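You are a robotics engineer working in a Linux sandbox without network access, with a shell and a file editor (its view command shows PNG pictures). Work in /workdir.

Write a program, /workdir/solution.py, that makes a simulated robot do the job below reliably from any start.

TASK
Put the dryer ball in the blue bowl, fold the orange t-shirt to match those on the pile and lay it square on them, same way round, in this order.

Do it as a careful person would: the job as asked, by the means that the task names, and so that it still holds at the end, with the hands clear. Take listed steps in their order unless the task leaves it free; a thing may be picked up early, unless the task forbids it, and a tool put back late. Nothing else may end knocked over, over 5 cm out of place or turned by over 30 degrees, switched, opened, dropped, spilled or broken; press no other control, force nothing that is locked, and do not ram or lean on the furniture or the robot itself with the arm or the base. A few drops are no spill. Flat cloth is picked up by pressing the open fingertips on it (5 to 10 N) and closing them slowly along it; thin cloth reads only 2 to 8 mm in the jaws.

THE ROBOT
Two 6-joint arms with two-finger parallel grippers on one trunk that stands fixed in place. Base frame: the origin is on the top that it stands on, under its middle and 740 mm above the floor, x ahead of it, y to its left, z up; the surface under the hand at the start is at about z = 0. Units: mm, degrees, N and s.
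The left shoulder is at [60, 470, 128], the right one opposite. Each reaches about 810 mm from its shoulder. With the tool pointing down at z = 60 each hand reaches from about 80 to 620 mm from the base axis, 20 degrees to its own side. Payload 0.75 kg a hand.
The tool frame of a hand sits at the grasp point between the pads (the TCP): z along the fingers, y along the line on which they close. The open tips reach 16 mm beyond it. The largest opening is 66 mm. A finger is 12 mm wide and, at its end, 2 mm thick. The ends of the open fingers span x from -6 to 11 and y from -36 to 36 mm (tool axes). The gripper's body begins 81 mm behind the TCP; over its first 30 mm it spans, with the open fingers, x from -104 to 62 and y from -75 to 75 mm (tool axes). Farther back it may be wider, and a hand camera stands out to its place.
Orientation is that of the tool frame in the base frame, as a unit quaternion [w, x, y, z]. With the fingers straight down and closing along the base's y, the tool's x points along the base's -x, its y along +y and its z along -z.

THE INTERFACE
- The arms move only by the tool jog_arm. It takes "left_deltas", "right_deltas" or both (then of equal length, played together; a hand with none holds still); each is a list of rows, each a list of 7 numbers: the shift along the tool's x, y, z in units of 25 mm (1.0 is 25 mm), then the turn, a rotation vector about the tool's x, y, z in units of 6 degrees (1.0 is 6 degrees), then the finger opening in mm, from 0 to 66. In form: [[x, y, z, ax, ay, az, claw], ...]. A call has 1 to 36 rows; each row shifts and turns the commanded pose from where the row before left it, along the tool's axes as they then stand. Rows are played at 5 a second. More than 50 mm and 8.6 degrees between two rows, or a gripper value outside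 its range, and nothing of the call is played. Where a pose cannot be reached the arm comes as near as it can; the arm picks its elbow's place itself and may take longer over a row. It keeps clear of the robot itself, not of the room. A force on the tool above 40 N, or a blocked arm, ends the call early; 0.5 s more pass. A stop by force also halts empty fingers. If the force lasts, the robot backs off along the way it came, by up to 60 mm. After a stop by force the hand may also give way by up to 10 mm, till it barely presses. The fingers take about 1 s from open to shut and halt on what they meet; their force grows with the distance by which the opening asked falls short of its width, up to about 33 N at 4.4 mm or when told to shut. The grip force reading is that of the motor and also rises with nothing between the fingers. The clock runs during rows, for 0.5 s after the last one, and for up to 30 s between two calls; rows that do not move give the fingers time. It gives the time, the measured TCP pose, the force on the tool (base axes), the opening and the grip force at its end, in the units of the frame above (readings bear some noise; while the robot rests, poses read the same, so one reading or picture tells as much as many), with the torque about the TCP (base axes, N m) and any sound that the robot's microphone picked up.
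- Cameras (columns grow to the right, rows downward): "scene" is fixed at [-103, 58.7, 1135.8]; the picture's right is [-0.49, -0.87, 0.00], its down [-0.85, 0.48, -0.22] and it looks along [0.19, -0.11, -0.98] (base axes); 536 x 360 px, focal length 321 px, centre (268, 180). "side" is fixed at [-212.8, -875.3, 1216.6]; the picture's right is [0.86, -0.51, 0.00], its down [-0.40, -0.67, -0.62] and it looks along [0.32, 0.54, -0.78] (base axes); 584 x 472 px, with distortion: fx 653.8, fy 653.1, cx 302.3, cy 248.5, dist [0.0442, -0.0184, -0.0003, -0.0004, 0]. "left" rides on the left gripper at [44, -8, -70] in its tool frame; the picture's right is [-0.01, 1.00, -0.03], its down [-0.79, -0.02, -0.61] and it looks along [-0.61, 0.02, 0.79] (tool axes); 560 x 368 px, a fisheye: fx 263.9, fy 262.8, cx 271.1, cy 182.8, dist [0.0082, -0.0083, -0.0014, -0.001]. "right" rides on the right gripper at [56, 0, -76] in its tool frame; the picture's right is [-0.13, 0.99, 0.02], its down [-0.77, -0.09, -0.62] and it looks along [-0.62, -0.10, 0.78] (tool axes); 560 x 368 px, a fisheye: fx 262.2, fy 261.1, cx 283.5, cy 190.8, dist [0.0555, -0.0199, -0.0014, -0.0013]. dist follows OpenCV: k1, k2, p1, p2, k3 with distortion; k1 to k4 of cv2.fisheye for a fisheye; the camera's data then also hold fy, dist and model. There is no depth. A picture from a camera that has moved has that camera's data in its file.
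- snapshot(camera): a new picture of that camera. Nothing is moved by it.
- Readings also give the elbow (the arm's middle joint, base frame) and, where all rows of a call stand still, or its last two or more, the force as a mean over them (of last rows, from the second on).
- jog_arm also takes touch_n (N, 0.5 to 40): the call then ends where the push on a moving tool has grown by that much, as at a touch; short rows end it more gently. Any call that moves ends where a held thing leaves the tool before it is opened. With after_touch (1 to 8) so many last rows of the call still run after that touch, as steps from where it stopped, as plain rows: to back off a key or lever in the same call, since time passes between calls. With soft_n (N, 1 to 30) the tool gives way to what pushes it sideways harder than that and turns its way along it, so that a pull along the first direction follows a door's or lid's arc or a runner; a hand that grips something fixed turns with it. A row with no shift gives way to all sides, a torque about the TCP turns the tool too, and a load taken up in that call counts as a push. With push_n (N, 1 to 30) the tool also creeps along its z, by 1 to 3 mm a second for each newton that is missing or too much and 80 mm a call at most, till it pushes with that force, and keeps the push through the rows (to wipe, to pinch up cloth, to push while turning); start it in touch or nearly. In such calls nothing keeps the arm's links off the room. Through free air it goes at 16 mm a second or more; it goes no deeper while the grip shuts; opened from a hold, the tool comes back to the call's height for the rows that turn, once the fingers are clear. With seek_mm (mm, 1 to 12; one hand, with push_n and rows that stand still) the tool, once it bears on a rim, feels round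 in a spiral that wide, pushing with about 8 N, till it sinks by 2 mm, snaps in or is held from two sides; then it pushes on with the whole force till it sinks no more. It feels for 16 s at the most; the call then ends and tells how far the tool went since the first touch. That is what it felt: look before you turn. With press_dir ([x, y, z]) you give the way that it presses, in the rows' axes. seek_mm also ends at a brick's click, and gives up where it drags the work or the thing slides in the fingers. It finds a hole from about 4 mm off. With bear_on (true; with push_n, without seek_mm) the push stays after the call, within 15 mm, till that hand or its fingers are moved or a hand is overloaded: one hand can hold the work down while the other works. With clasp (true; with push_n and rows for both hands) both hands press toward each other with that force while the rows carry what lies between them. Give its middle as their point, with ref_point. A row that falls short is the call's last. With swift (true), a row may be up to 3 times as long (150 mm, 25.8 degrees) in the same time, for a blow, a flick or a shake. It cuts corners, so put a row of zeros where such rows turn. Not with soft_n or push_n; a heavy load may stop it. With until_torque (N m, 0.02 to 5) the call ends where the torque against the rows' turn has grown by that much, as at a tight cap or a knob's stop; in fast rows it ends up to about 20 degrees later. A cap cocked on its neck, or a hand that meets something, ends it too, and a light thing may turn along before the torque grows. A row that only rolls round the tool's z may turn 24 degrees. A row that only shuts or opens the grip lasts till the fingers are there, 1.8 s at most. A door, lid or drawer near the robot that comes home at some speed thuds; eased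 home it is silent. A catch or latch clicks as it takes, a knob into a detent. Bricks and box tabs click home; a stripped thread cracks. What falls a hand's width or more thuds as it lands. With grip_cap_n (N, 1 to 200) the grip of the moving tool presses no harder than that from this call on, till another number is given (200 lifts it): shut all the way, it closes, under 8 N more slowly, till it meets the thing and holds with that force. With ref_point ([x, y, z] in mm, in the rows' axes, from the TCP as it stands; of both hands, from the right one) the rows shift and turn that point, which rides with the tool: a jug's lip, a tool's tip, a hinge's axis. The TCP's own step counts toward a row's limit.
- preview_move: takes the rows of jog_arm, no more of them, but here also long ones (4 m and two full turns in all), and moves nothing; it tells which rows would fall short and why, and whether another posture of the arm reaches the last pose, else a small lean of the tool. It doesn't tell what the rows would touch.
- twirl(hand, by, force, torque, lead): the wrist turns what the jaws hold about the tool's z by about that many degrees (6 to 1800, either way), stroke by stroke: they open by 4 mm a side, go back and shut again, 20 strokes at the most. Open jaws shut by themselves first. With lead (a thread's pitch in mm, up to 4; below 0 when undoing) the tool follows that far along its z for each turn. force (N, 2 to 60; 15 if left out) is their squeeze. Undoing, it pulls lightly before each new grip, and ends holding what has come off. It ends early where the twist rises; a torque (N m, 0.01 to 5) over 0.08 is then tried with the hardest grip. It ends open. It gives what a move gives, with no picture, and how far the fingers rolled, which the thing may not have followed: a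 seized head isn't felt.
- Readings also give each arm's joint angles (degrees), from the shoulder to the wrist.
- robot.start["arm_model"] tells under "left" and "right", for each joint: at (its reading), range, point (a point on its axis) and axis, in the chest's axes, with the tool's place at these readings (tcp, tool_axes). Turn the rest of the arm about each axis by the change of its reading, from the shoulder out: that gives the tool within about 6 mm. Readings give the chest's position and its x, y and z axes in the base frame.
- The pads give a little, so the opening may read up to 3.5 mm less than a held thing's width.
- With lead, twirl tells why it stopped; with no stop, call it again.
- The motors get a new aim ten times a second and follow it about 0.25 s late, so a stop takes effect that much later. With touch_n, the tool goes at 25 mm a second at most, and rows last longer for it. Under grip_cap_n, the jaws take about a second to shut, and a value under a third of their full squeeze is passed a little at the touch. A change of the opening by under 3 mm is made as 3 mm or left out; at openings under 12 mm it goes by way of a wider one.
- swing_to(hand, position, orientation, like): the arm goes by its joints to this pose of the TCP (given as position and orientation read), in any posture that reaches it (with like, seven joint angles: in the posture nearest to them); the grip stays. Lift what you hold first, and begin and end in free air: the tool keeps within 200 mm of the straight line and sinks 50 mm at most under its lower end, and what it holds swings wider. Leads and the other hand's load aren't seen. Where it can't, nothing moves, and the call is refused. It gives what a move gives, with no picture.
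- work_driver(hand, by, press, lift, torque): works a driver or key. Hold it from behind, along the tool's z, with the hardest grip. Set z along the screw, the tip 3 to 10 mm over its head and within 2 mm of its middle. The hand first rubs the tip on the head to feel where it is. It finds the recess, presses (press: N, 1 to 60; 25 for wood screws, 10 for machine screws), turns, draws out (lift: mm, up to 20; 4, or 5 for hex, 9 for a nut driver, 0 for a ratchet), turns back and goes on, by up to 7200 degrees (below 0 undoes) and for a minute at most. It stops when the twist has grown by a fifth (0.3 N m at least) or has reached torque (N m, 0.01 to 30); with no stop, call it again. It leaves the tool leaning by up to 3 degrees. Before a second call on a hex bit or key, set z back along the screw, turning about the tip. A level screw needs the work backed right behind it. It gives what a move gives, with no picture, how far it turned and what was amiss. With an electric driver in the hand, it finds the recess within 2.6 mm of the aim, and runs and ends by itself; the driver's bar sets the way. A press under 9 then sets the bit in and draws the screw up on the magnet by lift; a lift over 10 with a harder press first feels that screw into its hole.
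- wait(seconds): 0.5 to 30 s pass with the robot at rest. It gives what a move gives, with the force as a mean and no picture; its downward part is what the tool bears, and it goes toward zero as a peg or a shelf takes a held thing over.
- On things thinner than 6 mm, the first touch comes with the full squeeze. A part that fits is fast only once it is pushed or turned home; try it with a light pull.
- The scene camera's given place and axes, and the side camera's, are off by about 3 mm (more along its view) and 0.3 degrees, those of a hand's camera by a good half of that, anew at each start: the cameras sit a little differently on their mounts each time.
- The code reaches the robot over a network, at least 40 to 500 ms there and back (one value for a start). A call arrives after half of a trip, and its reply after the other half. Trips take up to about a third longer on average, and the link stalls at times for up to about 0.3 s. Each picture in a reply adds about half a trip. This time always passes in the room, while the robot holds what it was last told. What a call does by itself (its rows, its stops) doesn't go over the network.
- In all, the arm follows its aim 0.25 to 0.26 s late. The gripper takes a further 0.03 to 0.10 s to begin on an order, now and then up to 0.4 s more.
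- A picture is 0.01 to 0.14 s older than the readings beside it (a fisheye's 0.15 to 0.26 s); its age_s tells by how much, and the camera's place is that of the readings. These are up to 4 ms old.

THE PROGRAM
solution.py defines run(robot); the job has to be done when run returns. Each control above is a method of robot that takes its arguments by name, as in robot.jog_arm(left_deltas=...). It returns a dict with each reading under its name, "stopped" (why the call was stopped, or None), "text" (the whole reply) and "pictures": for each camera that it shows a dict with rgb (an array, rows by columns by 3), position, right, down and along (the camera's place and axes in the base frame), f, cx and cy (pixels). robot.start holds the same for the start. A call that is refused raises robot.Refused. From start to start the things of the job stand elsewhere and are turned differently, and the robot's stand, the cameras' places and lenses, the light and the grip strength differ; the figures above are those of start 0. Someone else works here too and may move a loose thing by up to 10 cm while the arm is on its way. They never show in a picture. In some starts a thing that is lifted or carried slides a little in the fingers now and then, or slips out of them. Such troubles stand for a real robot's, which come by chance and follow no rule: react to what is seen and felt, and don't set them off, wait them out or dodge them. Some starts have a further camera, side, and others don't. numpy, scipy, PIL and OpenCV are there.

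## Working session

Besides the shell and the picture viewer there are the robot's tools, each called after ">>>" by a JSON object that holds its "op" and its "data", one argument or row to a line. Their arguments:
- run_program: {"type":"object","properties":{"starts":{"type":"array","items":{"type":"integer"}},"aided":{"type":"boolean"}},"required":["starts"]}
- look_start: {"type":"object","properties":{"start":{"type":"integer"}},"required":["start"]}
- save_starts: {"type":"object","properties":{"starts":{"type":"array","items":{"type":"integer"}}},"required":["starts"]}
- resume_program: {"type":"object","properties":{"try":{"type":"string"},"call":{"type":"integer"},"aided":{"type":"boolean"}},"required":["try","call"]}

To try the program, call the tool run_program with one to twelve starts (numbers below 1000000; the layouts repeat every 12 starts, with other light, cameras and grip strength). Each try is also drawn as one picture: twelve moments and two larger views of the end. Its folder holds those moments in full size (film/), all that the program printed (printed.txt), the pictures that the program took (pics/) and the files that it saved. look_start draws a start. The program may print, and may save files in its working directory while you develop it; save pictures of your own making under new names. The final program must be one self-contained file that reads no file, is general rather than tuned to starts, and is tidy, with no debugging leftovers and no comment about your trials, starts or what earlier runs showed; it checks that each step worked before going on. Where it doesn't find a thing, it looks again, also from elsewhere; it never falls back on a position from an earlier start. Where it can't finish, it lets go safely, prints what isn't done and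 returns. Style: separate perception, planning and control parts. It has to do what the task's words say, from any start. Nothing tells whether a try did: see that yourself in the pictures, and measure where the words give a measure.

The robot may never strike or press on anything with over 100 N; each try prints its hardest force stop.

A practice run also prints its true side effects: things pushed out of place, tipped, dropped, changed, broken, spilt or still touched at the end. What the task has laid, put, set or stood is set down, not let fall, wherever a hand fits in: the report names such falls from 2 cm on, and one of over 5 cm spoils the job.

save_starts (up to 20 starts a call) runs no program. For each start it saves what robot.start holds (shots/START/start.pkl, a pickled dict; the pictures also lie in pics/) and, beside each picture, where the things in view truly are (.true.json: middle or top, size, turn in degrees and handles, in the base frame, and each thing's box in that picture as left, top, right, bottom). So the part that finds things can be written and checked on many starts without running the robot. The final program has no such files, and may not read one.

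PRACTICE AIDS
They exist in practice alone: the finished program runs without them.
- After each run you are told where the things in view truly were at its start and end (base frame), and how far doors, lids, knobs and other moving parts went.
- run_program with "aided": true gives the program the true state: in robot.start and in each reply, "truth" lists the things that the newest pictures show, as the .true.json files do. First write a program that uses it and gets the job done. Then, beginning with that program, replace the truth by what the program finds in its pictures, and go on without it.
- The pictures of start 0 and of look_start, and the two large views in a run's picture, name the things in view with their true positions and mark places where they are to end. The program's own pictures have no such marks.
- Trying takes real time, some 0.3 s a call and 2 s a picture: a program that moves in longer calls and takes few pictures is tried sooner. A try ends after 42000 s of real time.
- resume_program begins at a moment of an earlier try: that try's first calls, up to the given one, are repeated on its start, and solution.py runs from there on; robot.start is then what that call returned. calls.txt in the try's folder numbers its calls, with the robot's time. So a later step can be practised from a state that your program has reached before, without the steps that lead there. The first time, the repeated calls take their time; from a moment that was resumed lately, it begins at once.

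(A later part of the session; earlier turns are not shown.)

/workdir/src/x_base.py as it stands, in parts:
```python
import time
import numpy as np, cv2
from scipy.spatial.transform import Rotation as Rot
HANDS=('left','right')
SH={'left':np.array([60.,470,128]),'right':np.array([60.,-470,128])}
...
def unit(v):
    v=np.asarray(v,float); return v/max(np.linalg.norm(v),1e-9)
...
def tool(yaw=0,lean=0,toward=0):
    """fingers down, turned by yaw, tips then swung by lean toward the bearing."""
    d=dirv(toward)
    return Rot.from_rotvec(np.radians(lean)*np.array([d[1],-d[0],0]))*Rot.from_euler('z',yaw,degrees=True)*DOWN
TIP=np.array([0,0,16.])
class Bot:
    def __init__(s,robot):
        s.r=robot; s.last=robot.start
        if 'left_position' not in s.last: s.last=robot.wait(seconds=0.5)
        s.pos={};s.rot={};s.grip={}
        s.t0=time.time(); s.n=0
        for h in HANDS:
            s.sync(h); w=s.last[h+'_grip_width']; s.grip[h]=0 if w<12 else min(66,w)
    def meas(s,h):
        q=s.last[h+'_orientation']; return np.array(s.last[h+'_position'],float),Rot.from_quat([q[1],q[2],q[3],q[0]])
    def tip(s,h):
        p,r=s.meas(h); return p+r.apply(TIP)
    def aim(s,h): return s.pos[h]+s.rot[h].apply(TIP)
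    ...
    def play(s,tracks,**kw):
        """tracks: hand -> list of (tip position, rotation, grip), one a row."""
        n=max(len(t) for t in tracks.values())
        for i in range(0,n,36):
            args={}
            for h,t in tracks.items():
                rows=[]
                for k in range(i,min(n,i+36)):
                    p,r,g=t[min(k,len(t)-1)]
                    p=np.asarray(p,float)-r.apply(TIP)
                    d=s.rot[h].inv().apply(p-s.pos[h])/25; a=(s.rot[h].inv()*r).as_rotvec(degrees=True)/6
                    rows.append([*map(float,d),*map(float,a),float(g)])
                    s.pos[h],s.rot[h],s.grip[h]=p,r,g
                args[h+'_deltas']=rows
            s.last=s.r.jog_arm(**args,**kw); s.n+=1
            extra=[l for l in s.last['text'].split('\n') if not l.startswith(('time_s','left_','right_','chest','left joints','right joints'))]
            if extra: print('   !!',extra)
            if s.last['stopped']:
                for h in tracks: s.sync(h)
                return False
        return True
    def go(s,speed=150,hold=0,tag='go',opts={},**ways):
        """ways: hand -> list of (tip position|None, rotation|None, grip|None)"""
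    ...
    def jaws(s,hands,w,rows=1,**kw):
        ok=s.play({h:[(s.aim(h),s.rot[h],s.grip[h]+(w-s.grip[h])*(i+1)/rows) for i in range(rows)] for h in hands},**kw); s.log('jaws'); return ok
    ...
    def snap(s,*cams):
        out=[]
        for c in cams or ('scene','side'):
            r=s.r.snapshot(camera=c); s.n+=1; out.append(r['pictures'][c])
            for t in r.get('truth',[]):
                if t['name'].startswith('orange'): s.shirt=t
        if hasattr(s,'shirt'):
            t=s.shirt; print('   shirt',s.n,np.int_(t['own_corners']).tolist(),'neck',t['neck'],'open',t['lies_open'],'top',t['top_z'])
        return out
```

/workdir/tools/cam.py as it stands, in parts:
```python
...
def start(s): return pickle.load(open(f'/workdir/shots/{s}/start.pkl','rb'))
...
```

View /workdir/v/a.png

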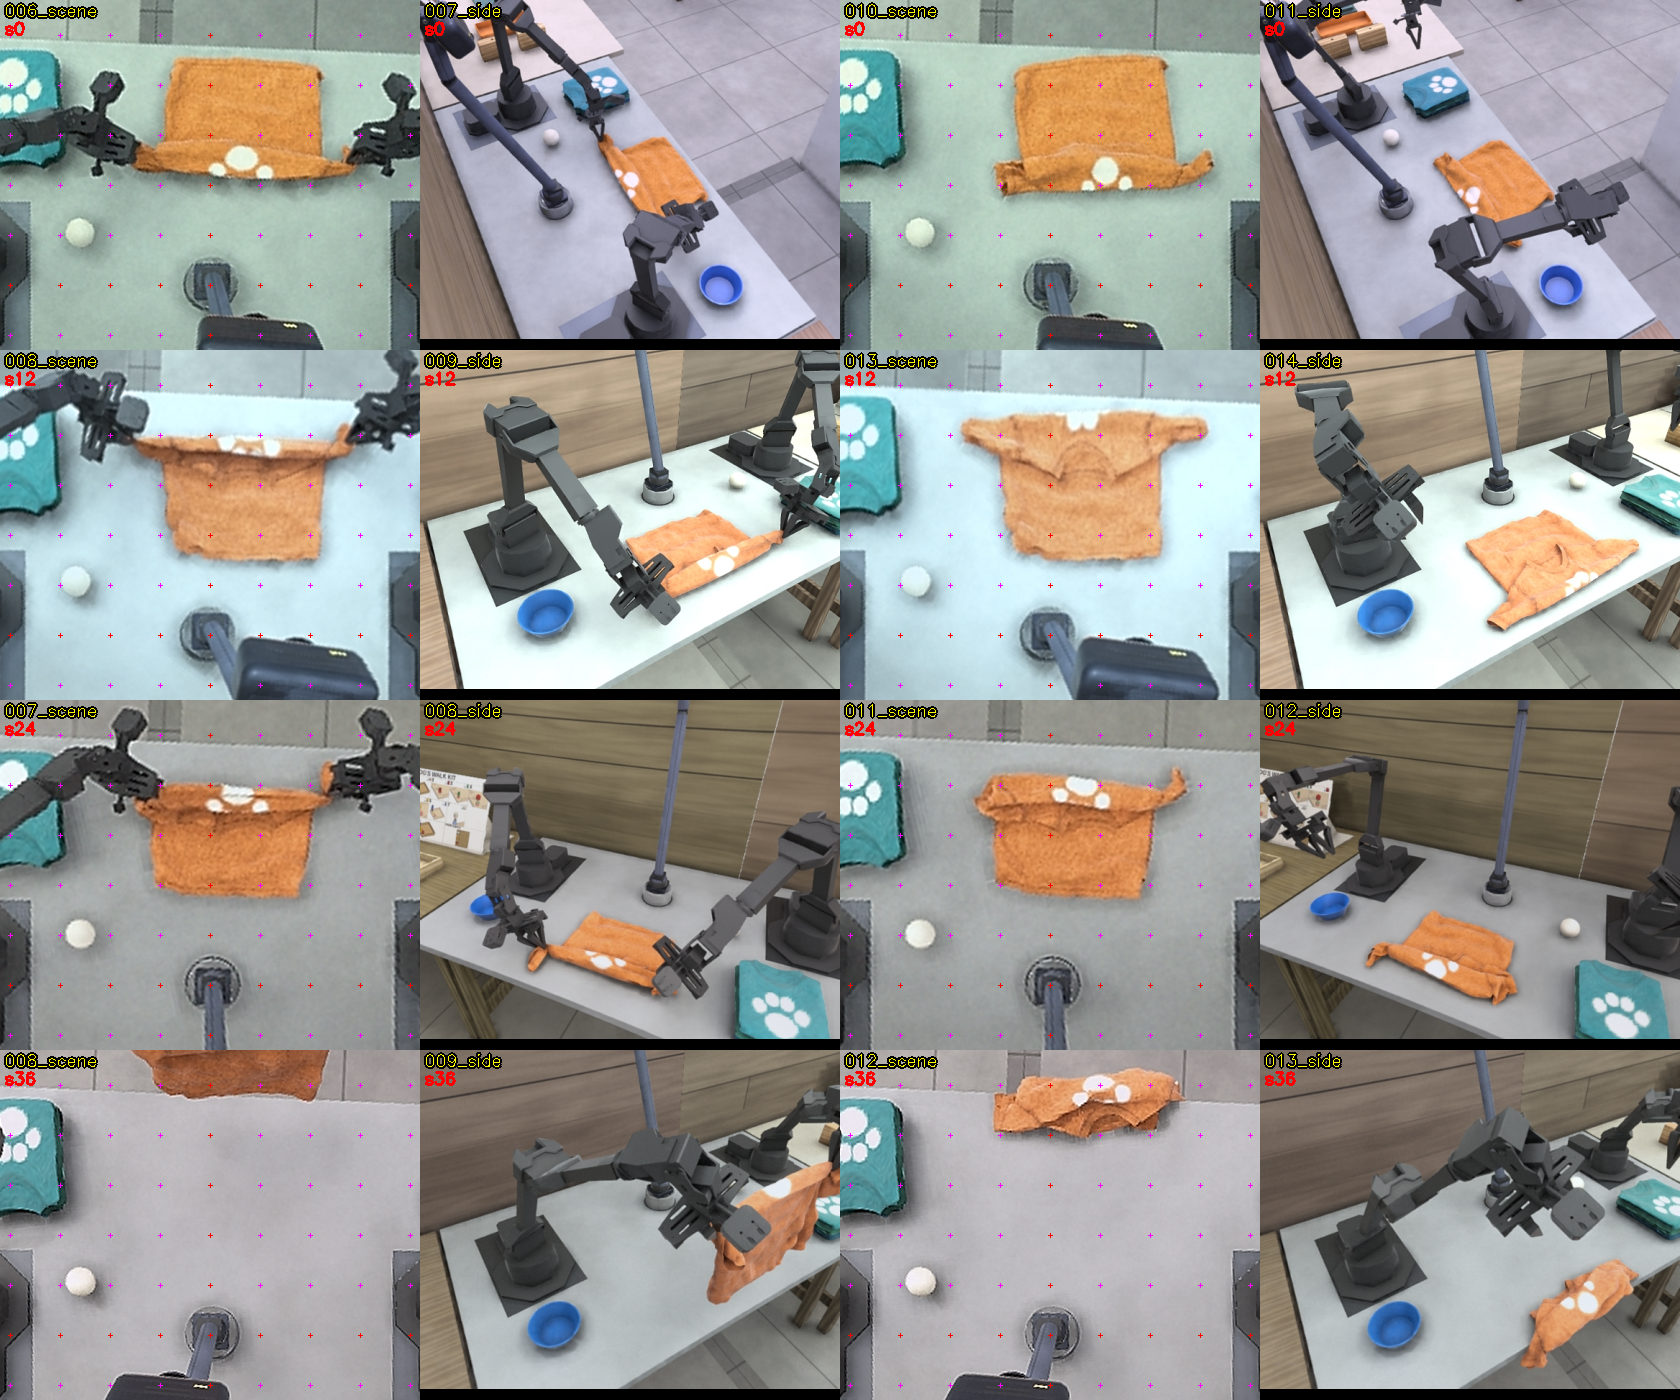

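```bash
cd /workdir; python3 - <<'EOF'
s=open('src/x_base.py').read()
s=s.replace("import time\n","import time,os,pickle,builtins\ndef print(*a):\n    with open('log.txt','a') as f: builtins.print(*a,file=f)\n",1)
s=s.replace("class Bot:",'''def joints(h,tip,rot):
    M=rot.as_matrix(); w=np.asarray(tip,float)-215.7*M[:,2]-SH[h]
    yaw=np.arctan2(w[1],w[0]); r=np.hypot(w[0],w[1]); d=np.hypot(r,w[2]); dd=min(d,605.8)
    up=np.arctan2(w[2],r)+np.arccos((305.9**2+dd*dd-300**2)/(2*305.9*dd))
    fo=np.arctan2(w[2],r)-np.arccos((300**2+dd*dd-305.9**2)/(2*300*dd))
    F=(Rot.from_euler('z',yaw)*Rot.from_euler('y',-fo)).as_matrix()
    a,b_,c=Rot.from_matrix(F.T@M@np.array([[0,0,1],[0,1,0],[-1,0,0.]]).T).as_euler('XYX',degrees=True)
    q2=90-np.degrees(up)-11.31
    return np.array([np.degrees(yaw),q2,90-np.degrees(fo)-q2,a,b_,c]),d
def fits(h,tip,rot):
    q,d=joints(h,tip,rot); return d<585 and q[1]<68 and q[4]<122 and abs(q[5])<172
def auto(h,tip,yaw,lean=0):
    v=np.asarray(tip[:2])-SH[h][:2]; to=np.degrees(np.arctan2(v[1],v[0]))
    for l in range(lean,90,3):
        if fits(h,tip,tool(yaw,l,to)): break
    return tool(yaw,l,to)
def kz(h,p): return 1.2*(510/np.linalg.norm(np.asarray(p[:2])-SH[h][:2]))**2.5
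class Bot:''')
s=s.replace("s.t0=time.time(); s.n=0","s.t0=time.time(); s.n=0; s.data=[]; s.table=0")
s=s.replace("""            if s.last['stopped']:
""","""            s.data.append(({h:(s.pos[h],s.rot[h].as_matrix()) for h in HANDS},{k:v for k,v in s.last.items() if k!='pictures'},s.n)); pickle.dump(s.data,open('data.pkl','wb'))
            if s.last['stopped'] or 'out of reach' in s.last['text']:
""")
s=s.replace("'left joints','right joints')","'left joints','right joints','stops so')")
s=s.replace("s.n+=1; out.append(r['pictures'][c])","s.n+=1; out.append(r['pictures'][c]); s.truth=r.get('truth',[])")
s=s.replace("        for c in cams or ('scene','side'):\n","        for c in cams or ('scene','side'):\n            if c=='side' and len(s.r.start.get('pictures',{}))==3: continue\n")
s+='''    def press(s,force=9,**pts):
        s.go(speed=[120,50],tag='down',**{h:[((*p[:2],s.table+12),),((*p[:2],s.table+3-force/kz(h,p)),)] for h,p in pts.items()})
        for _ in range(3):
            fix={h:(force-s.last[h+'_ft_force'][2])/kz(h,p) for h,p in pts.items() if abs(s.last[h+'_ft_force'][2]-force-1)>3}
            if not fix: break
            s.go(tag='fix',**{h:(s.aim(h)-[0,0,d*1.1],) for h,d in fix.items()})
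    def take(s,force=9,**pts):
        s.press(force,**pts); s.jaws(list(pts),0,4)
    def away(s,w=30):
        s.jaws(HANDS,w,2)
        s.go(speed=[150,230],tag='away',left=[(s.aim('left')+[0,0,70],),((300,400,200),auto('left',(300,400,200),-45))],right=[(s.aim('right')+[0,0,70],),((300,-440,200),auto('right',(300,-440,200),45))])
'''
open('src/x_base.py','w').write(s)
EOF
cat > exp.py <<'EOF'
def calib(b,S):
    rng=np.random.default_rng(S); rec=[]
    T={t['name']:t for t in b.r.start['truth']}
    c=np.array(T['dryer ball']['centre']); b.table=T['dryer ball']['foot_top_z'][0]
    v=c[:2]-SH['left'][:2]; yaw=np.degrees(np.arctan2(v[1],v[0]))
    b.go(speed=200,left=[((200,260,220),tool(yaw)),(c+[0,0,120],)],right=((330,-400,220),tool(0)))
    for dz in (120,70,35):
        b.go(left=(c+[0,0,dz],)); b.snap('left')
    b.go(speed=60,left=(c+[0,0,-14],)); b.snap('left')
    b.jaws(['left'],0,1,grip_cap_n=12); b.snap('left')
    b.go(left=(c+[0,0,130],))
    for i in range(24):
        p=np.array([rng.uniform(170,440),rng.uniform(-60,380),rng.uniform(115,200)]); y=rng.uniform(-110,20)
        q=np.array([rng.uniform(300,470),rng.uniform(-500,-330),rng.uniform(100,300)])
        b.go(speed=200,left=(p,auto('left',p,y,int(rng.choice([0,0,20,40])))),right=(q,auto('right',q,rng.uniform(-20,100),int(rng.choice([0,20])))),hold=2)
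        b.snap('scene')
        t=[t for t in b.truth if t['name']=='dryer ball']
        if t:
            P,R=b.meas('left'); rec.append((P,R.as_matrix(),t[0],b.last['left_joint angles'])); print('BALL',R.inv().apply(t[0]['centre']-P).round(1),t[0]['yaw'],t[0]['tilt'])
    pickle.dump(rec,open('ball.pkl','wb'))
    b.go(speed=[200,80],left=[(c+[0,0,130],tool(yaw)),(c+[0,0,-14],)]); b.jaws(['left'],66,3); b.go(left=(c+[0,0,130],))
def run(robot):
    S=int(os.getcwd().split('start')[-1]); v=S//12
    builtins.print('T0',time.time()%10000)
    b=Bot(robot)
    if S%12: return calib(b,S)
    L=np.array([225,-12.]); R=np.array([368,-183.]); W=430
    b.go(speed=230,left=((*L,70),tool(-110),50),right=((*R,70),tool(0),50))
    b.take(left=L,right=R)
    cy=-20
    def both(path,W,yl,yr,lean,**k):
        return b.go(left=[((x,cy+W/2,z),auto('left',(x,cy+W/2,z),yl,lean)) for x,z in path],right=[((x,cy-W/2,z),auto('right',(x,cy-W/2,z),yr,lean)) for x,z in path],**k)
    b.go(left=((260,30,150),),right=((340,-210,150),))
    yl,yr=[(-90,0),(-90,-60),(-90,60),(-90,0)][v%4]
    both([(250,340),(130,330),(170,180),(370,70),(380,15)],W,yl,yr,20,speed=[230,230,200,200,150])
    b.away(40); b.snap()
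    hr,hl=sorted([np.array(c[:2]) for c in b.shirt['own_corners'][:2]],key=lambda p:p[1])
    u=unit(hl-hr); n=np.array([u[1],-u[0]])
    yaw=90 if v%2 else 0
    L,R=hl-u*18+n*15,hr+u*18+n*15
    b.go(speed=230,left=((*L,50),tool(-yaw),34),right=((*R,50),tool(yaw),34))
    b.take(left=L,right=R); b.snap('left','right')
    W=275 if yaw else 250
    both([(230,250),(400,470)],W,-yaw,yaw,10,speed=230)
    b.snap()
    if v%4<2: both([(500,450),(500,250),(440,90),(125,35)],W,-yaw,yaw,10,speed=[230,230,200,200])
    else: both([(470,450),(440,330),(250,120),(125,35)],W,-yaw,yaw,10,speed=[230,200,200,200])
    b.snap()
    if v>=4:
        for h,sg in (('left',1),('right',-1)):
            b.go(speed=100,**{h:[((125,cy+sg*100,60),tool(-sg*yaw,20,-sg*90)),((125,cy+sg*60,45),tool(-sg*yaw,35,-sg*90)),((125,cy+sg*52,12),)]})
    else: both([(120,10)],W,-yaw,yaw,10)
    b.away(); b.snap()
    builtins.print('T1',time.time()%10000)
EOF
./mk; python3 - <<'EOF'
import sys; sys.path.insert(0,'/workdir/tools'); sys.path.insert(0,'/workdir')
from cam import start
import solution as S, numpy as np
for s in (0,1):
  d=start(s)
  for h in S.HANDS:
    q=d[h+'_orientation']; r=S.Rot.from_quat([q[1],q[2],q[3],q[0]])
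    print(S.joints(h,d[h+'_position']+r.apply(S.TIP),r)[0].round(1),d[h+'_joint angles'])
r=S.Rot.from_quat([0,0.965,-0.007,-0.262]); print(S.joints('right',[289.9,-114.5,153.1]+r.apply(S.TIP),r),[47.2, 27.4, 0.0, 70.7, 21.9, 103.3, 48.1])
for p in [(500,117,450),(500,117,250),(440,117,90),(400,117,470)]:
  for y in (0,-90):
    r=S.auto('left',p,y,10); print(p,np.degrees(np.arccos(-r.as_matrix()[2,2])).round(),S.joints('left',p,r)[0].round())
EOF
```

```text
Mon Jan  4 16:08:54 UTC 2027
[-64.1  43.5  23.3  -0.  114.2 -63.6] [64.1, 43.6, 0.0, 23.2, 0.1, 114.2, 63.7]
[29.1 -6.6 92.6  0.1 94.8 29.1] [29.1, -6.5, 0.0, 92.5, 0.2, 94.8, 29.1]
[-1.000e-01 -3.000e+00  8.230e+01  1.000e-01  1.014e+02 -1.000e-01] [0.1, -2.8, 0.0, 82.2, -0.1, 101.5, 0.1]
[ 22.5 -17.7  96.3   0.  102.   22.5] [22.5, -17.6, 0.0, 96.2, 0.0, 102.0, 22.5]
(array([ 47.26953359,  27.22725558,  70.8040408 ,  21.85106936,
       103.24338139,  48.29284386]), np.float64(526.0654415229712)) [47.2, 27.4, 0.0, 70.7, 21.9, 103.3, 48.1]
(500, 117, 450) 58.0 [-39.  13.  45.   0.  64. -39.]
(500, 117, 450) 58.0 [-39.  13.  45.   0.  64.  51.]
(500, 117, 250) 22.0 [-39.  29.  44.  -0.  85. -39.]
(500, 117, 250) 22.0 [-39.  29.  44.   0.  85.  51.]
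(440, 117, 90) 10.0 [-43.  27.  76.  -0.  67. -43.]
(440, 117, 90) 10.0 [-43.  27.  76.   0.  67.  47.]
(400, 117, 470) 49.0 [-46.   7.  42.   0.  81. -46.]
(400, 117, 470) 49.0 [-46.   7.  42.   0.  81.  44.]
```

>>> {"op": "run_program", "data": {
  "starts": [0,12,24,36,48,60,72,84,1,5,6,8],
  "aided": true
}}

```text
start 0: the program ran to its end; ended at 59 s after 30 calls; force stops 0; side effects: none; picture: runs/005_start0/film.png
truly, at the start (base frame, mm): dryer ball middle [100.0, 258.0, 27.0], turned 71.0 degrees; blue bowl top [272.0, -494.0, 3.0], turned 97.0 degrees; orange t-shirt middle [270.0, -110.0, 20.0], its own corners (two of the hem, then the upper outer ends) [[311.0, -109.0, 2.0], [319.0, -85.0, 1.0], [238.0, -19.0, 1.0], [392.0, -172.0, 1.0]], the middle of its top edge [281.0, -158.0, 1.0], 28% lying open; enamel bowl middle [272.0, -494.0, 19.0], turned 97.0 degrees; folded t-shirt middle [336.0, 383.0, 51.0], turned 91.0 degrees; folded t-shirt middle [328.0, 375.0, 30.0], turned 92.0 degrees; folded t-shirt middle [334.0, 384.0, 10.0], turned 89.0 degrees
truly, at the end (base frame, mm): dryer ball middle [100.0, 258.0, 27.0], turned 71.0 degrees; blue bowl top [272.0, -494.0, 3.0], turned 97.0 degrees; orange t-shirt middle [330.0, -15.0, 2.0], its own corners (two of the hem, then the upper outer ends) [[106.0, -164.0, 1.0], [109.0, 134.0, 1.0], [456.0, 144.0, 3.0], [461.0, -199.0, 3.0]], the middle of its top edge [504.0, -14.0, -32.0], 89% lying open; folded t-shirt middle [336.0, 383.0, 51.0], turned 91.0 degrees; folded t-shirt middle [328.0, 375.0, 30.0], turned 92.0 degrees; folded t-shirt middle [334.0, 384.0, 10.0], turned 89.0 degrees; enamel bowl middle [272.0, -494.0, 19.0], turned 97.0 degrees
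T0 8991.536534309387
T1 9656.414523601532

start 12: the program ran to its end; ended at 43 s after 28 calls; force stops 0; side effects: none; picture: runs/005_start12/film.png
truly, at the start (base frame, mm): dryer ball middle [100.0, 258.0, 27.0], turned 71.0 degrees; blue bowl top [272.0, -494.0, 3.0], turned 97.0 degrees; orange t-shirt middle [270.0, -110.0, 20.0], its own corners (two of the hem, then the upper outer ends) [[311.0, -109.0, 2.0], [319.0, -85.0, 1.0], [238.0, -19.0, 1.0], [392.0, -172.0, 1.0]], the middle of its top edge [281.0, -158.0, 1.0], 28% lying open; enamel bowl middle [272.0, -494.0, 19.0], turned 97.0 degrees; folded t-shirt middle [336.0, 383.0, 51.0], turned 91.0 degrees; folded t-shirt middle [328.0, 375.0, 30.0], turned 92.0 degrees; folded t-shirt middle [334.0, 384.0, 10.0], turned 89.0 degrees
truly, at the end (base frame, mm): dryer ball middle [100.0, 258.0, 27.0], turned 71.0 degrees; blue bowl top [272.0, -494.0, 3.0], turned 97.0 degrees; orange t-shirt middle [316.0, -10.0, 3.0], its own corners (two of the hem, then the upper outer ends) [[105.0, -174.0, 1.0], [94.0, 134.0, 10.0], [405.0, 217.0, 19.0], [433.0, -245.0, 15.0]], the middle of its top edge [506.0, -6.0, -11.0], 95% lying open; folded t-shirt middle [336.0, 383.0, 51.0], turned 91.0 degrees; folded t-shirt middle [328.0, 375.0, 30.0], turned 92.0 degrees; enamel bowl middle [272.0, -494.0, 19.0], turned 97.0 degrees; folded t-shirt middle [334.0, 384.0, 10.0], turned 89.0 degrees
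T0 9015.105736732483
T1 9486.683648109436

start 24: the program ran to its end; ended at 46 s after 30 calls; force stops 0; side effects: none; picture: runs/005_start24/film.png
truly, at the start (base frame, mm): dryer ball middle [100.0, 258.0, 27.0], turned 71.0 degrees; blue bowl top [272.0, -494.0, 3.0], turned 97.0 degrees; orange t-shirt middle [270.0, -110.0, 20.0], its own corners (two of the hem, then the upper outer ends) [[311.0, -109.0, 2.0], [319.0, -85.0, 1.0], [238.0, -19.0, 1.0], [392.0, -172.0, 1.0]], the middle of its top edge [281.0, -158.0, 1.0], 28% lying open; enamel bowl middle [272.0, -494.0, 19.0], turned 97.0 degrees; folded t-shirt middle [336.0, 383.0, 51.0], turned 91.0 degrees; folded t-shirt middle [328.0, 375.0, 30.0], turned 92.0 degrees; folded t-shirt middle [334.0, 384.0, 10.0], turned 89.0 degrees
truly, at the end (base frame, mm): dryer ball middle [100.0, 258.0, 27.0], turned 71.0 degrees; blue bowl top [272.0, -494.0, 3.0], turned 97.0 degrees; orange t-shirt middle [325.0, -15.0, 2.0], its own corners (two of the hem, then the upper outer ends) [[109.0, -168.0, 1.0], [103.0, 128.0, 10.0], [433.0, 211.0, 4.0], [399.0, -218.0, 6.0]], the middle of its top edge [496.0, -16.0, -35.0], 91% lying open; folded t-shirt middle [336.0, 383.0, 51.0], turned 91.0 degrees; folded t-shirt middle [328.0, 375.0, 30.0], turned 92.0 degrees; folded t-shirt middle [334.0, 384.0, 10.0], turned 89.0 degrees; enamel bowl middle [272.0, -494.0, 19.0], turned 97.0 degrees
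T0 9014.781303405762
T1 9589.526913881302

start 36: the program ran to its end; ended at 55 s after 30 calls; force stops 0; side effects: none; picture: runs/005_start36/film.png
truly, at the start (base frame, mm): dryer ball middle [100.0, 258.0, 27.0], turned 71.0 degrees; blue bowl top [272.0, -494.0, 3.0], turned 97.0 degrees; orange t-shirt middle [270.0, -110.0, 20.0], its own corners (two of the hem, then the upper outer ends) [[311.0, -109.0, 2.0], [319.0, -85.0, 1.0], [238.0, -19.0, 1.0], [392.0, -172.0, 1.0]], the middle of its top edge [281.0, -158.0, 1.0], 28% lying open; enamel bowl middle [272.0, -494.0, 19.0], turned 97.0 degrees; folded t-shirt middle [336.0, 383.0, 51.0], turned 91.0 degrees; folded t-shirt middle [328.0, 375.0, 30.0], turned 92.0 degrees; folded t-shirt middle [334.0, 384.0, 10.0], turned 89.0 degrees
truly, at the end (base frame, mm): dryer ball middle [100.0, 258.0, 27.0], turned 71.0 degrees; blue bowl top [272.0, -494.0, 3.0], turned 97.0 degrees; orange t-shirt middle [319.0, -17.0, 3.0], its own corners (two of the hem, then the upper outer ends) [[106.0, -177.0, 1.0], [106.0, 136.0, 1.0], [407.0, 204.0, 5.0], [430.0, -254.0, 10.0]], the middle of its top edge [501.0, -15.0, -25.0], 94% lying open; folded t-shirt middle [336.0, 383.0, 51.0], turned 91.0 degrees; folded t-shirt middle [328.0, 375.0, 30.0], turned 92.0 degrees; enamel bowl middle [272.0, -494.0, 19.0], turned 97.0 degrees; folded t-shirt middle [334.0, 384.0, 10.0], turned 89.0 degrees
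T0 9016.679028987885
T1 9657.421506404877

start 48: the program ran to its end; ended at 52 s after 31 calls; force stops 0; side effects: none; picture: runs/005_start48/film.png
truly, at the start (base frame, mm): dryer ball middle [100.0, 258.0, 27.0], turned 71.0 degrees; blue bowl top [272.0, -494.0, 3.0], turned 97.0 degrees; orange t-shirt middle [270.0, -110.0, 20.0], its own corners (two of the hem, then the upper outer ends) [[311.0, -109.0, 2.0], [319.0, -85.0, 1.0], [238.0, -19.0, 1.0], [392.0, -172.0, 1.0]], the middle of its top edge [281.0, -158.0, 1.0], 28% lying open; enamel bowl middle [272.0, -494.0, 19.0], turned 97.0 degrees; folded t-shirt middle [336.0, 383.0, 51.0], turned 91.0 degrees; folded t-shirt middle [328.0, 375.0, 30.0], turned 92.0 degrees; folded t-shirt middle [334.0, 384.0, 10.0], turned 89.0 degrees
truly, at the end (base frame, mm): dryer ball middle [100.0, 258.0, 27.0], turned 71.0 degrees; blue bowl top [272.0, -494.0, 3.0], turned 97.0 degrees; orange t-shirt middle [314.0, -13.0, 6.0], its own corners (two of the hem, then the upper outer ends) [[101.0, -84.0, 15.0], [94.0, 57.0, 1.0], [386.0, 217.0, 14.0], [412.0, -237.0, 10.0]], the middle of its top edge [511.0, -1.0, -3.0], 81% lying open; folded t-shirt middle [336.0, 383.0, 51.0], turned 91.0 degrees; folded t-shirt middle [328.0, 375.0, 30.0], turned 92.0 degrees; enamel bowl middle [272.0, -494.0, 19.0], turned 97.0 degrees; folded t-shirt middle [334.0, 384.0, 10.0], turned 89.0 degrees
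T0 8988.18447303772
T1 9621.590541124344

start 60: the program ran to its end; ended at 70 s after 31 calls; force stops 0; side effects: none; picture: runs/005_start60/film.png
truly, at the start (base frame, mm): dryer ball middle [100.0, 258.0, 27.0], turned 71.0 degrees; blue bowl top [272.0, -494.0, 3.0], turned 97.0 degrees; orange t-shirt middle [270.0, -110.0, 20.0], its own corners (two of the hem, then the upper outer ends) [[311.0, -109.0, 2.0], [319.0, -85.0, 1.0], [238.0, -19.0, 1.0], [392.0, -172.0, 1.0]], the middle of its top edge [281.0, -158.0, 1.0], 28% lying open; enamel bowl middle [272.0, -494.0, 19.0], turned 97.0 degrees; folded t-shirt middle [336.0, 383.0, 51.0], turned 91.0 degrees; folded t-shirt middle [328.0, 375.0, 30.0], turned 92.0 degrees; folded t-shirt middle [334.0, 384.0, 10.0], turned 89.0 degrees
truly, at the end (base frame, mm): dryer ball middle [100.0, 258.0, 27.0], turned 71.0 degrees; blue bowl top [272.0, -494.0, 3.0], turned 97.0 degrees; orange t-shirt middle [304.0, -11.0, 7.0], its own corners (two of the hem, then the upper outer ends) [[107.0, -94.0, 1.0], [99.0, 37.0, 1.0], [367.0, 212.0, 14.0], [399.0, -235.0, 12.0]], the middle of its top edge [502.0, 0.0, 2.0], 76% lying open; folded t-shirt middle [336.0, 383.0, 51.0], turned 91.0 degrees; folded t-shirt middle [328.0, 375.0, 30.0], turned 92.0 degrees; enamel bowl middle [272.0, -494.0, 19.0], turned 97.0 degrees
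T0 8992.54074382782
T1 9767.67472076416

start 72: the program ran to its end; ended at 58 s after 30 calls; force stops 0; side effects: none; picture: runs/005_start72/film.png
truly, at the start (base frame, mm): dryer ball middle [100.0, 258.0, 27.0], turned 71.0 degrees; blue bowl top [272.0, -494.0, 3.0], turned 97.0 degrees; orange t-shirt middle [270.0, -110.0, 20.0], its own corners (two of the hem, then the upper outer ends) [[311.0, -109.0, 2.0], [319.0, -85.0, 1.0], [238.0, -19.0, 1.0], [392.0, -172.0, 1.0]], the middle of its top edge [281.0, -158.0, 1.0], 28% lying open; enamel bowl middle [272.0, -494.0, 19.0], turned 97.0 degrees; folded t-shirt middle [336.0, 383.0, 51.0], turned 91.0 degrees; folded t-shirt middle [328.0, 375.0, 30.0], turned 92.0 degrees; folded t-shirt middle [334.0, 384.0, 10.0], turned 89.0 degrees
truly, at the end (base frame, mm): dryer ball middle [100.0, 258.0, 27.0], turned 71.0 degrees; blue bowl top [272.0, -494.0, 3.0], turned 97.0 degrees; orange t-shirt middle [317.0, -16.0, 5.0], its own corners (two of the hem, then the upper outer ends) [[101.0, -81.0, 24.0], [93.0, 95.0, 1.0], [386.0, 182.0, 6.0], [403.0, -238.0, 7.0]], the middle of its top edge [504.0, -11.0, -25.0], 81% lying open; folded t-shirt middle [336.0, 383.0, 51.0], turned 91.0 degrees; folded t-shirt middle [328.0, 375.0, 30.0], turned 92.0 degrees; folded t-shirt middle [334.0, 384.0, 10.0], turned 89.0 degrees; enamel bowl middle [272.0, -494.0, 19.0], turned 97.0 degrees
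T0 8992.700309515
T1 9704.189551591873

start 84: the program ran to its end; ended at 59 s after 31 calls; force stops 0; side effects: none; picture: runs/005_start84/film.png
truly, at the start (base frame, mm): dryer ball middle [100.0, 258.0, 27.0], turned 71.0 degrees; blue bowl top [272.0, -494.0, 3.0], turned 97.0 degrees; orange t-shirt middle [270.0, -110.0, 20.0], its own corners (two of the hem, then the upper outer ends) [[311.0, -109.0, 2.0], [319.0, -85.0, 1.0], [238.0, -19.0, 1.0], [392.0, -172.0, 1.0]], the middle of its top edge [281.0, -158.0, 1.0], 28% lying open; enamel bowl middle [272.0, -494.0, 19.0], turned 97.0 degrees; folded t-shirt middle [336.0, 383.0, 51.0], turned 91.0 degrees; folded t-shirt middle [328.0, 375.0, 30.0], turned 92.0 degrees; folded t-shirt middle [334.0, 384.0, 10.0], turned 89.0 degrees
truly, at the end (base frame, mm): dryer ball middle [100.0, 258.0, 27.0], turned 71.0 degrees; blue bowl top [272.0, -494.0, 3.0], turned 97.0 degrees; orange t-shirt middle [301.0, -7.0, 7.0], its own corners (two of the hem, then the upper outer ends) [[114.0, -80.0, 8.0], [110.0, 32.0, 1.0], [359.0, 175.0, 1.0], [377.0, -205.0, 1.0]], the middle of its top edge [495.0, 1.0, -8.0], 71% lying open; folded t-shirt middle [336.0, 383.0, 51.0], turned 91.0 degrees; folded t-shirt middle [328.0, 375.0, 30.0], turned 92.0 degrees; enamel bowl middle [272.0, -494.0, 19.0], turned 97.0 degrees; folded t-shirt middle [334.0, 384.0, 10.0], turned 89.0 degrees
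T0 9010.979754924774
T1 9733.998610496521

start 1: the program ran to its end; ended at 97 s after 63 calls; force stops 0; side effects: none; picture: runs/005_start1/film.png
truly, at the start (base frame, mm): dryer ball middle [56.0, 201.0, 26.0], turned -123.0 degrees; blue bowl top [237.0, -402.0, 3.0], turned 83.0 degrees; orange t-shirt middle [157.0, -86.0, 20.0], its own corners (two of the hem, then the upper outer ends) [[199.0, -91.0, 2.0], [209.0, -69.0, 0.0], [139.0, 9.0, 0.0], [269.0, -166.0, 1.0]], the middle of its top edge [161.0, -135.0, 0.0], 28% lying open; enamel bowl middle [237.0, -402.0, 20.0], turned 83.0 degrees; folded t-shirt middle [291.0, 293.0, 51.0], turned 96.0 degrees; folded t-shirt middle [285.0, 283.0, 30.0], turned 97.0 degrees; folded t-shirt middle [289.0, 289.0, 9.0], turned 95.0 degrees; side brush middle [284.0, 767.0, 39.0], turned 84.0 degrees
truly, at the end (base frame, mm): dryer ball middle [68.0, 198.0, 26.0], turned -124.0 degrees; blue bowl top [237.0, -402.0, 3.0], turned 83.0 degrees; orange t-shirt middle [157.0, -86.0, 20.0], its own corners (two of the hem, then the upper outer ends) [[199.0, -91.0, 2.0], [209.0, -69.0, 0.0], [139.0, 9.0, 0.0], [269.0, -166.0, 1.0]], the middle of its top edge [161.0, -135.0, 0.0], 28% lying open; folded t-shirt middle [291.0, 293.0, 51.0], turned 96.0 degrees; folded t-shirt middle [285.0, 283.0, 30.0], turned 97.0 degrees; folded t-shirt middle [289.0, 289.0, 9.0], turned 95.0 degrees; enamel bowl middle [237.0, -402.0, 20.0], turned 83.0 degrees
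T0 8990.146990776062

start 5: the program ran to its end; ended at 116 s after 63 calls; force stops 0; side effects: dryer ball was let fall 3 cm into its place; picture: runs/005_start5/film.png
truly, at the start (base frame, mm): dryer ball middle [72.0, 268.0, 24.0], turned 17.0 degrees; blue bowl top [266.0, -323.0, 2.0], turned 69.0 degrees; orange t-shirt middle [296.0, -90.0, 18.0], its own corners (two of the hem, then the upper outer ends) [[328.0, -117.0, 0.0], [349.0, -104.0, -1.0], [333.0, -1.0, -1.0], [346.0, -218.0, -1.0]], the middle of its top edge [272.0, -133.0, -1.0], 29% lying open; enamel bowl middle [266.0, -323.0, 17.0], turned 69.0 degrees; folded t-shirt middle [307.0, 313.0, 50.0], turned 84.0 degrees; folded t-shirt middle [301.0, 312.0, 28.0], turned 85.0 degrees; folded t-shirt middle [308.0, 320.0, 8.0], turned 82.0 degrees
truly, at the end (base frame, mm): dryer ball middle [80.0, 267.0, 24.0], turned 13.0 degrees; blue bowl top [266.0, -323.0, 2.0], turned 69.0 degrees; orange t-shirt middle [296.0, -90.0, 18.0], its own corners (two of the hem, then the upper outer ends) [[328.0, -117.0, 0.0], [349.0, -104.0, -1.0], [333.0, -1.0, -1.0], [346.0, -218.0, -1.0]], the middle of its top edge [272.0, -133.0, -1.0], 29% lying open; folded t-shirt middle [307.0, 313.0, 50.0], turned 84.0 degrees; folded t-shirt middle [301.0, 312.0, 28.0], turned 85.0 degrees; folded t-shirt middle [308.0, 320.0, 8.0], turned 82.0 degrees; enamel bowl middle [266.0, -323.0, 17.0], turned 69.0 degrees
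T0 9029.680687189102

start 6: the program ran to its end; ended at 83 s after 63 calls; force stops 0; side effects: none; picture: runs/005_start6/film.png
truly, at the start (base frame, mm): dryer ball middle [23.0, 187.0, 17.0], turned -88.0 degrees; blue bowl top [365.0, -310.0, -6.0], turned 94.0 degrees; orange t-shirt middle [180.0, -134.0, 11.0], its own corners (two of the hem, then the upper outer ends) [[211.0, -162.0, -7.0], [232.0, -150.0, -8.0], [219.0, -46.0, -9.0], [226.0, -264.0, -8.0]], the middle of its top edge [155.0, -177.0, -8.0], 28% lying open; enamel bowl middle [365.0, -310.0, 11.0], turned 94.0 degrees; folded t-shirt middle [312.0, 358.0, 42.0], turned 102.0 degrees; folded t-shirt middle [307.0, 350.0, 21.0], turned 103.0 degrees; folded t-shirt middle [311.0, 355.0, 0.0], turned 100.0 degrees
truly, at the end (base frame, mm): dryer ball middle [27.0, 189.0, 17.0], turned -91.0 degrees; blue bowl top [365.0, -310.0, -6.0], turned 94.0 degrees; orange t-shirt middle [180.0, -134.0, 11.0], its own corners (two of the hem, then the upper outer ends) [[211.0, -162.0, -7.0], [232.0, -150.0, -8.0], [219.0, -46.0, -9.0], [226.0, -264.0, -8.0]], the middle of its top edge [155.0, -177.0, -8.0], 28% lying open; enamel bowl middle [365.0, -310.0, 11.0], turned 94.0 degrees; folded t-shirt middle [312.0, 358.0, 42.0], turned 102.0 degrees; folded t-shirt middle [307.0, 350.0, 21.0], turned 103.0 degrees; folded t-shirt middle [311.0, 355.0, 0.0], turned 100.0 degrees
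T0 8982.279391050339

start 8: the program ran to its end; ended at 98 s after 63 calls; force stops 0; side effects: none; picture: runs/005_start8/film.png
truly, at the start (base frame, mm): dryer ball middle [11.0, 204.0, 25.0], turned -77.0 degrees; blue bowl top [224.0, -253.0, 3.0], turned 101.0 degrees; orange t-shirt middle [243.0, 22.0, 20.0], its own corners (two of the hem, then the upper outer ends) [[284.0, 13.0, 1.0], [297.0, 34.0, 0.0], [236.0, 118.0, 0.0], [346.0, -69.0, 1.0]], the middle of its top edge [242.0, -27.0, 0.0], 29% lying open; enamel bowl middle [224.0, -253.0, 19.0], turned 101.0 degrees; folded t-shirt middle [305.0, 393.0, 51.0], turned 89.0 degrees; folded t-shirt middle [297.0, 386.0, 30.0], turned 90.0 degrees; folded t-shirt middle [305.0, 394.0, 9.0], turned 88.0 degrees
truly, at the end (base frame, mm): dryer ball middle [13.0, 205.0, 25.0], turned -76.0 degrees; blue bowl top [224.0, -253.0, 3.0], turned 101.0 degrees; orange t-shirt middle [243.0, 22.0, 20.0], its own corners (two of the hem, then the upper outer ends) [[284.0, 13.0, 1.0], [297.0, 34.0, 0.0], [236.0, 118.0, 0.0], [346.0, -69.0, 1.0]], the middle of its top edge [242.0, -27.0, 0.0], 29% lying open; folded t-shirt middle [305.0, 393.0, 51.0], turned 89.0 degrees; folded t-shirt middle [297.0, 386.0, 30.0], turned 90.0 degrees; enamel bowl middle [224.0, -253.0, 19.0], turned 101.0 degrees
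T0 9028.797063827515
```

```bash
cd /workdir; python3 tools/mm.py last:0,12,24,36,48,60,72,84 scene 0,2,3 280
```

```text
(no output)
```

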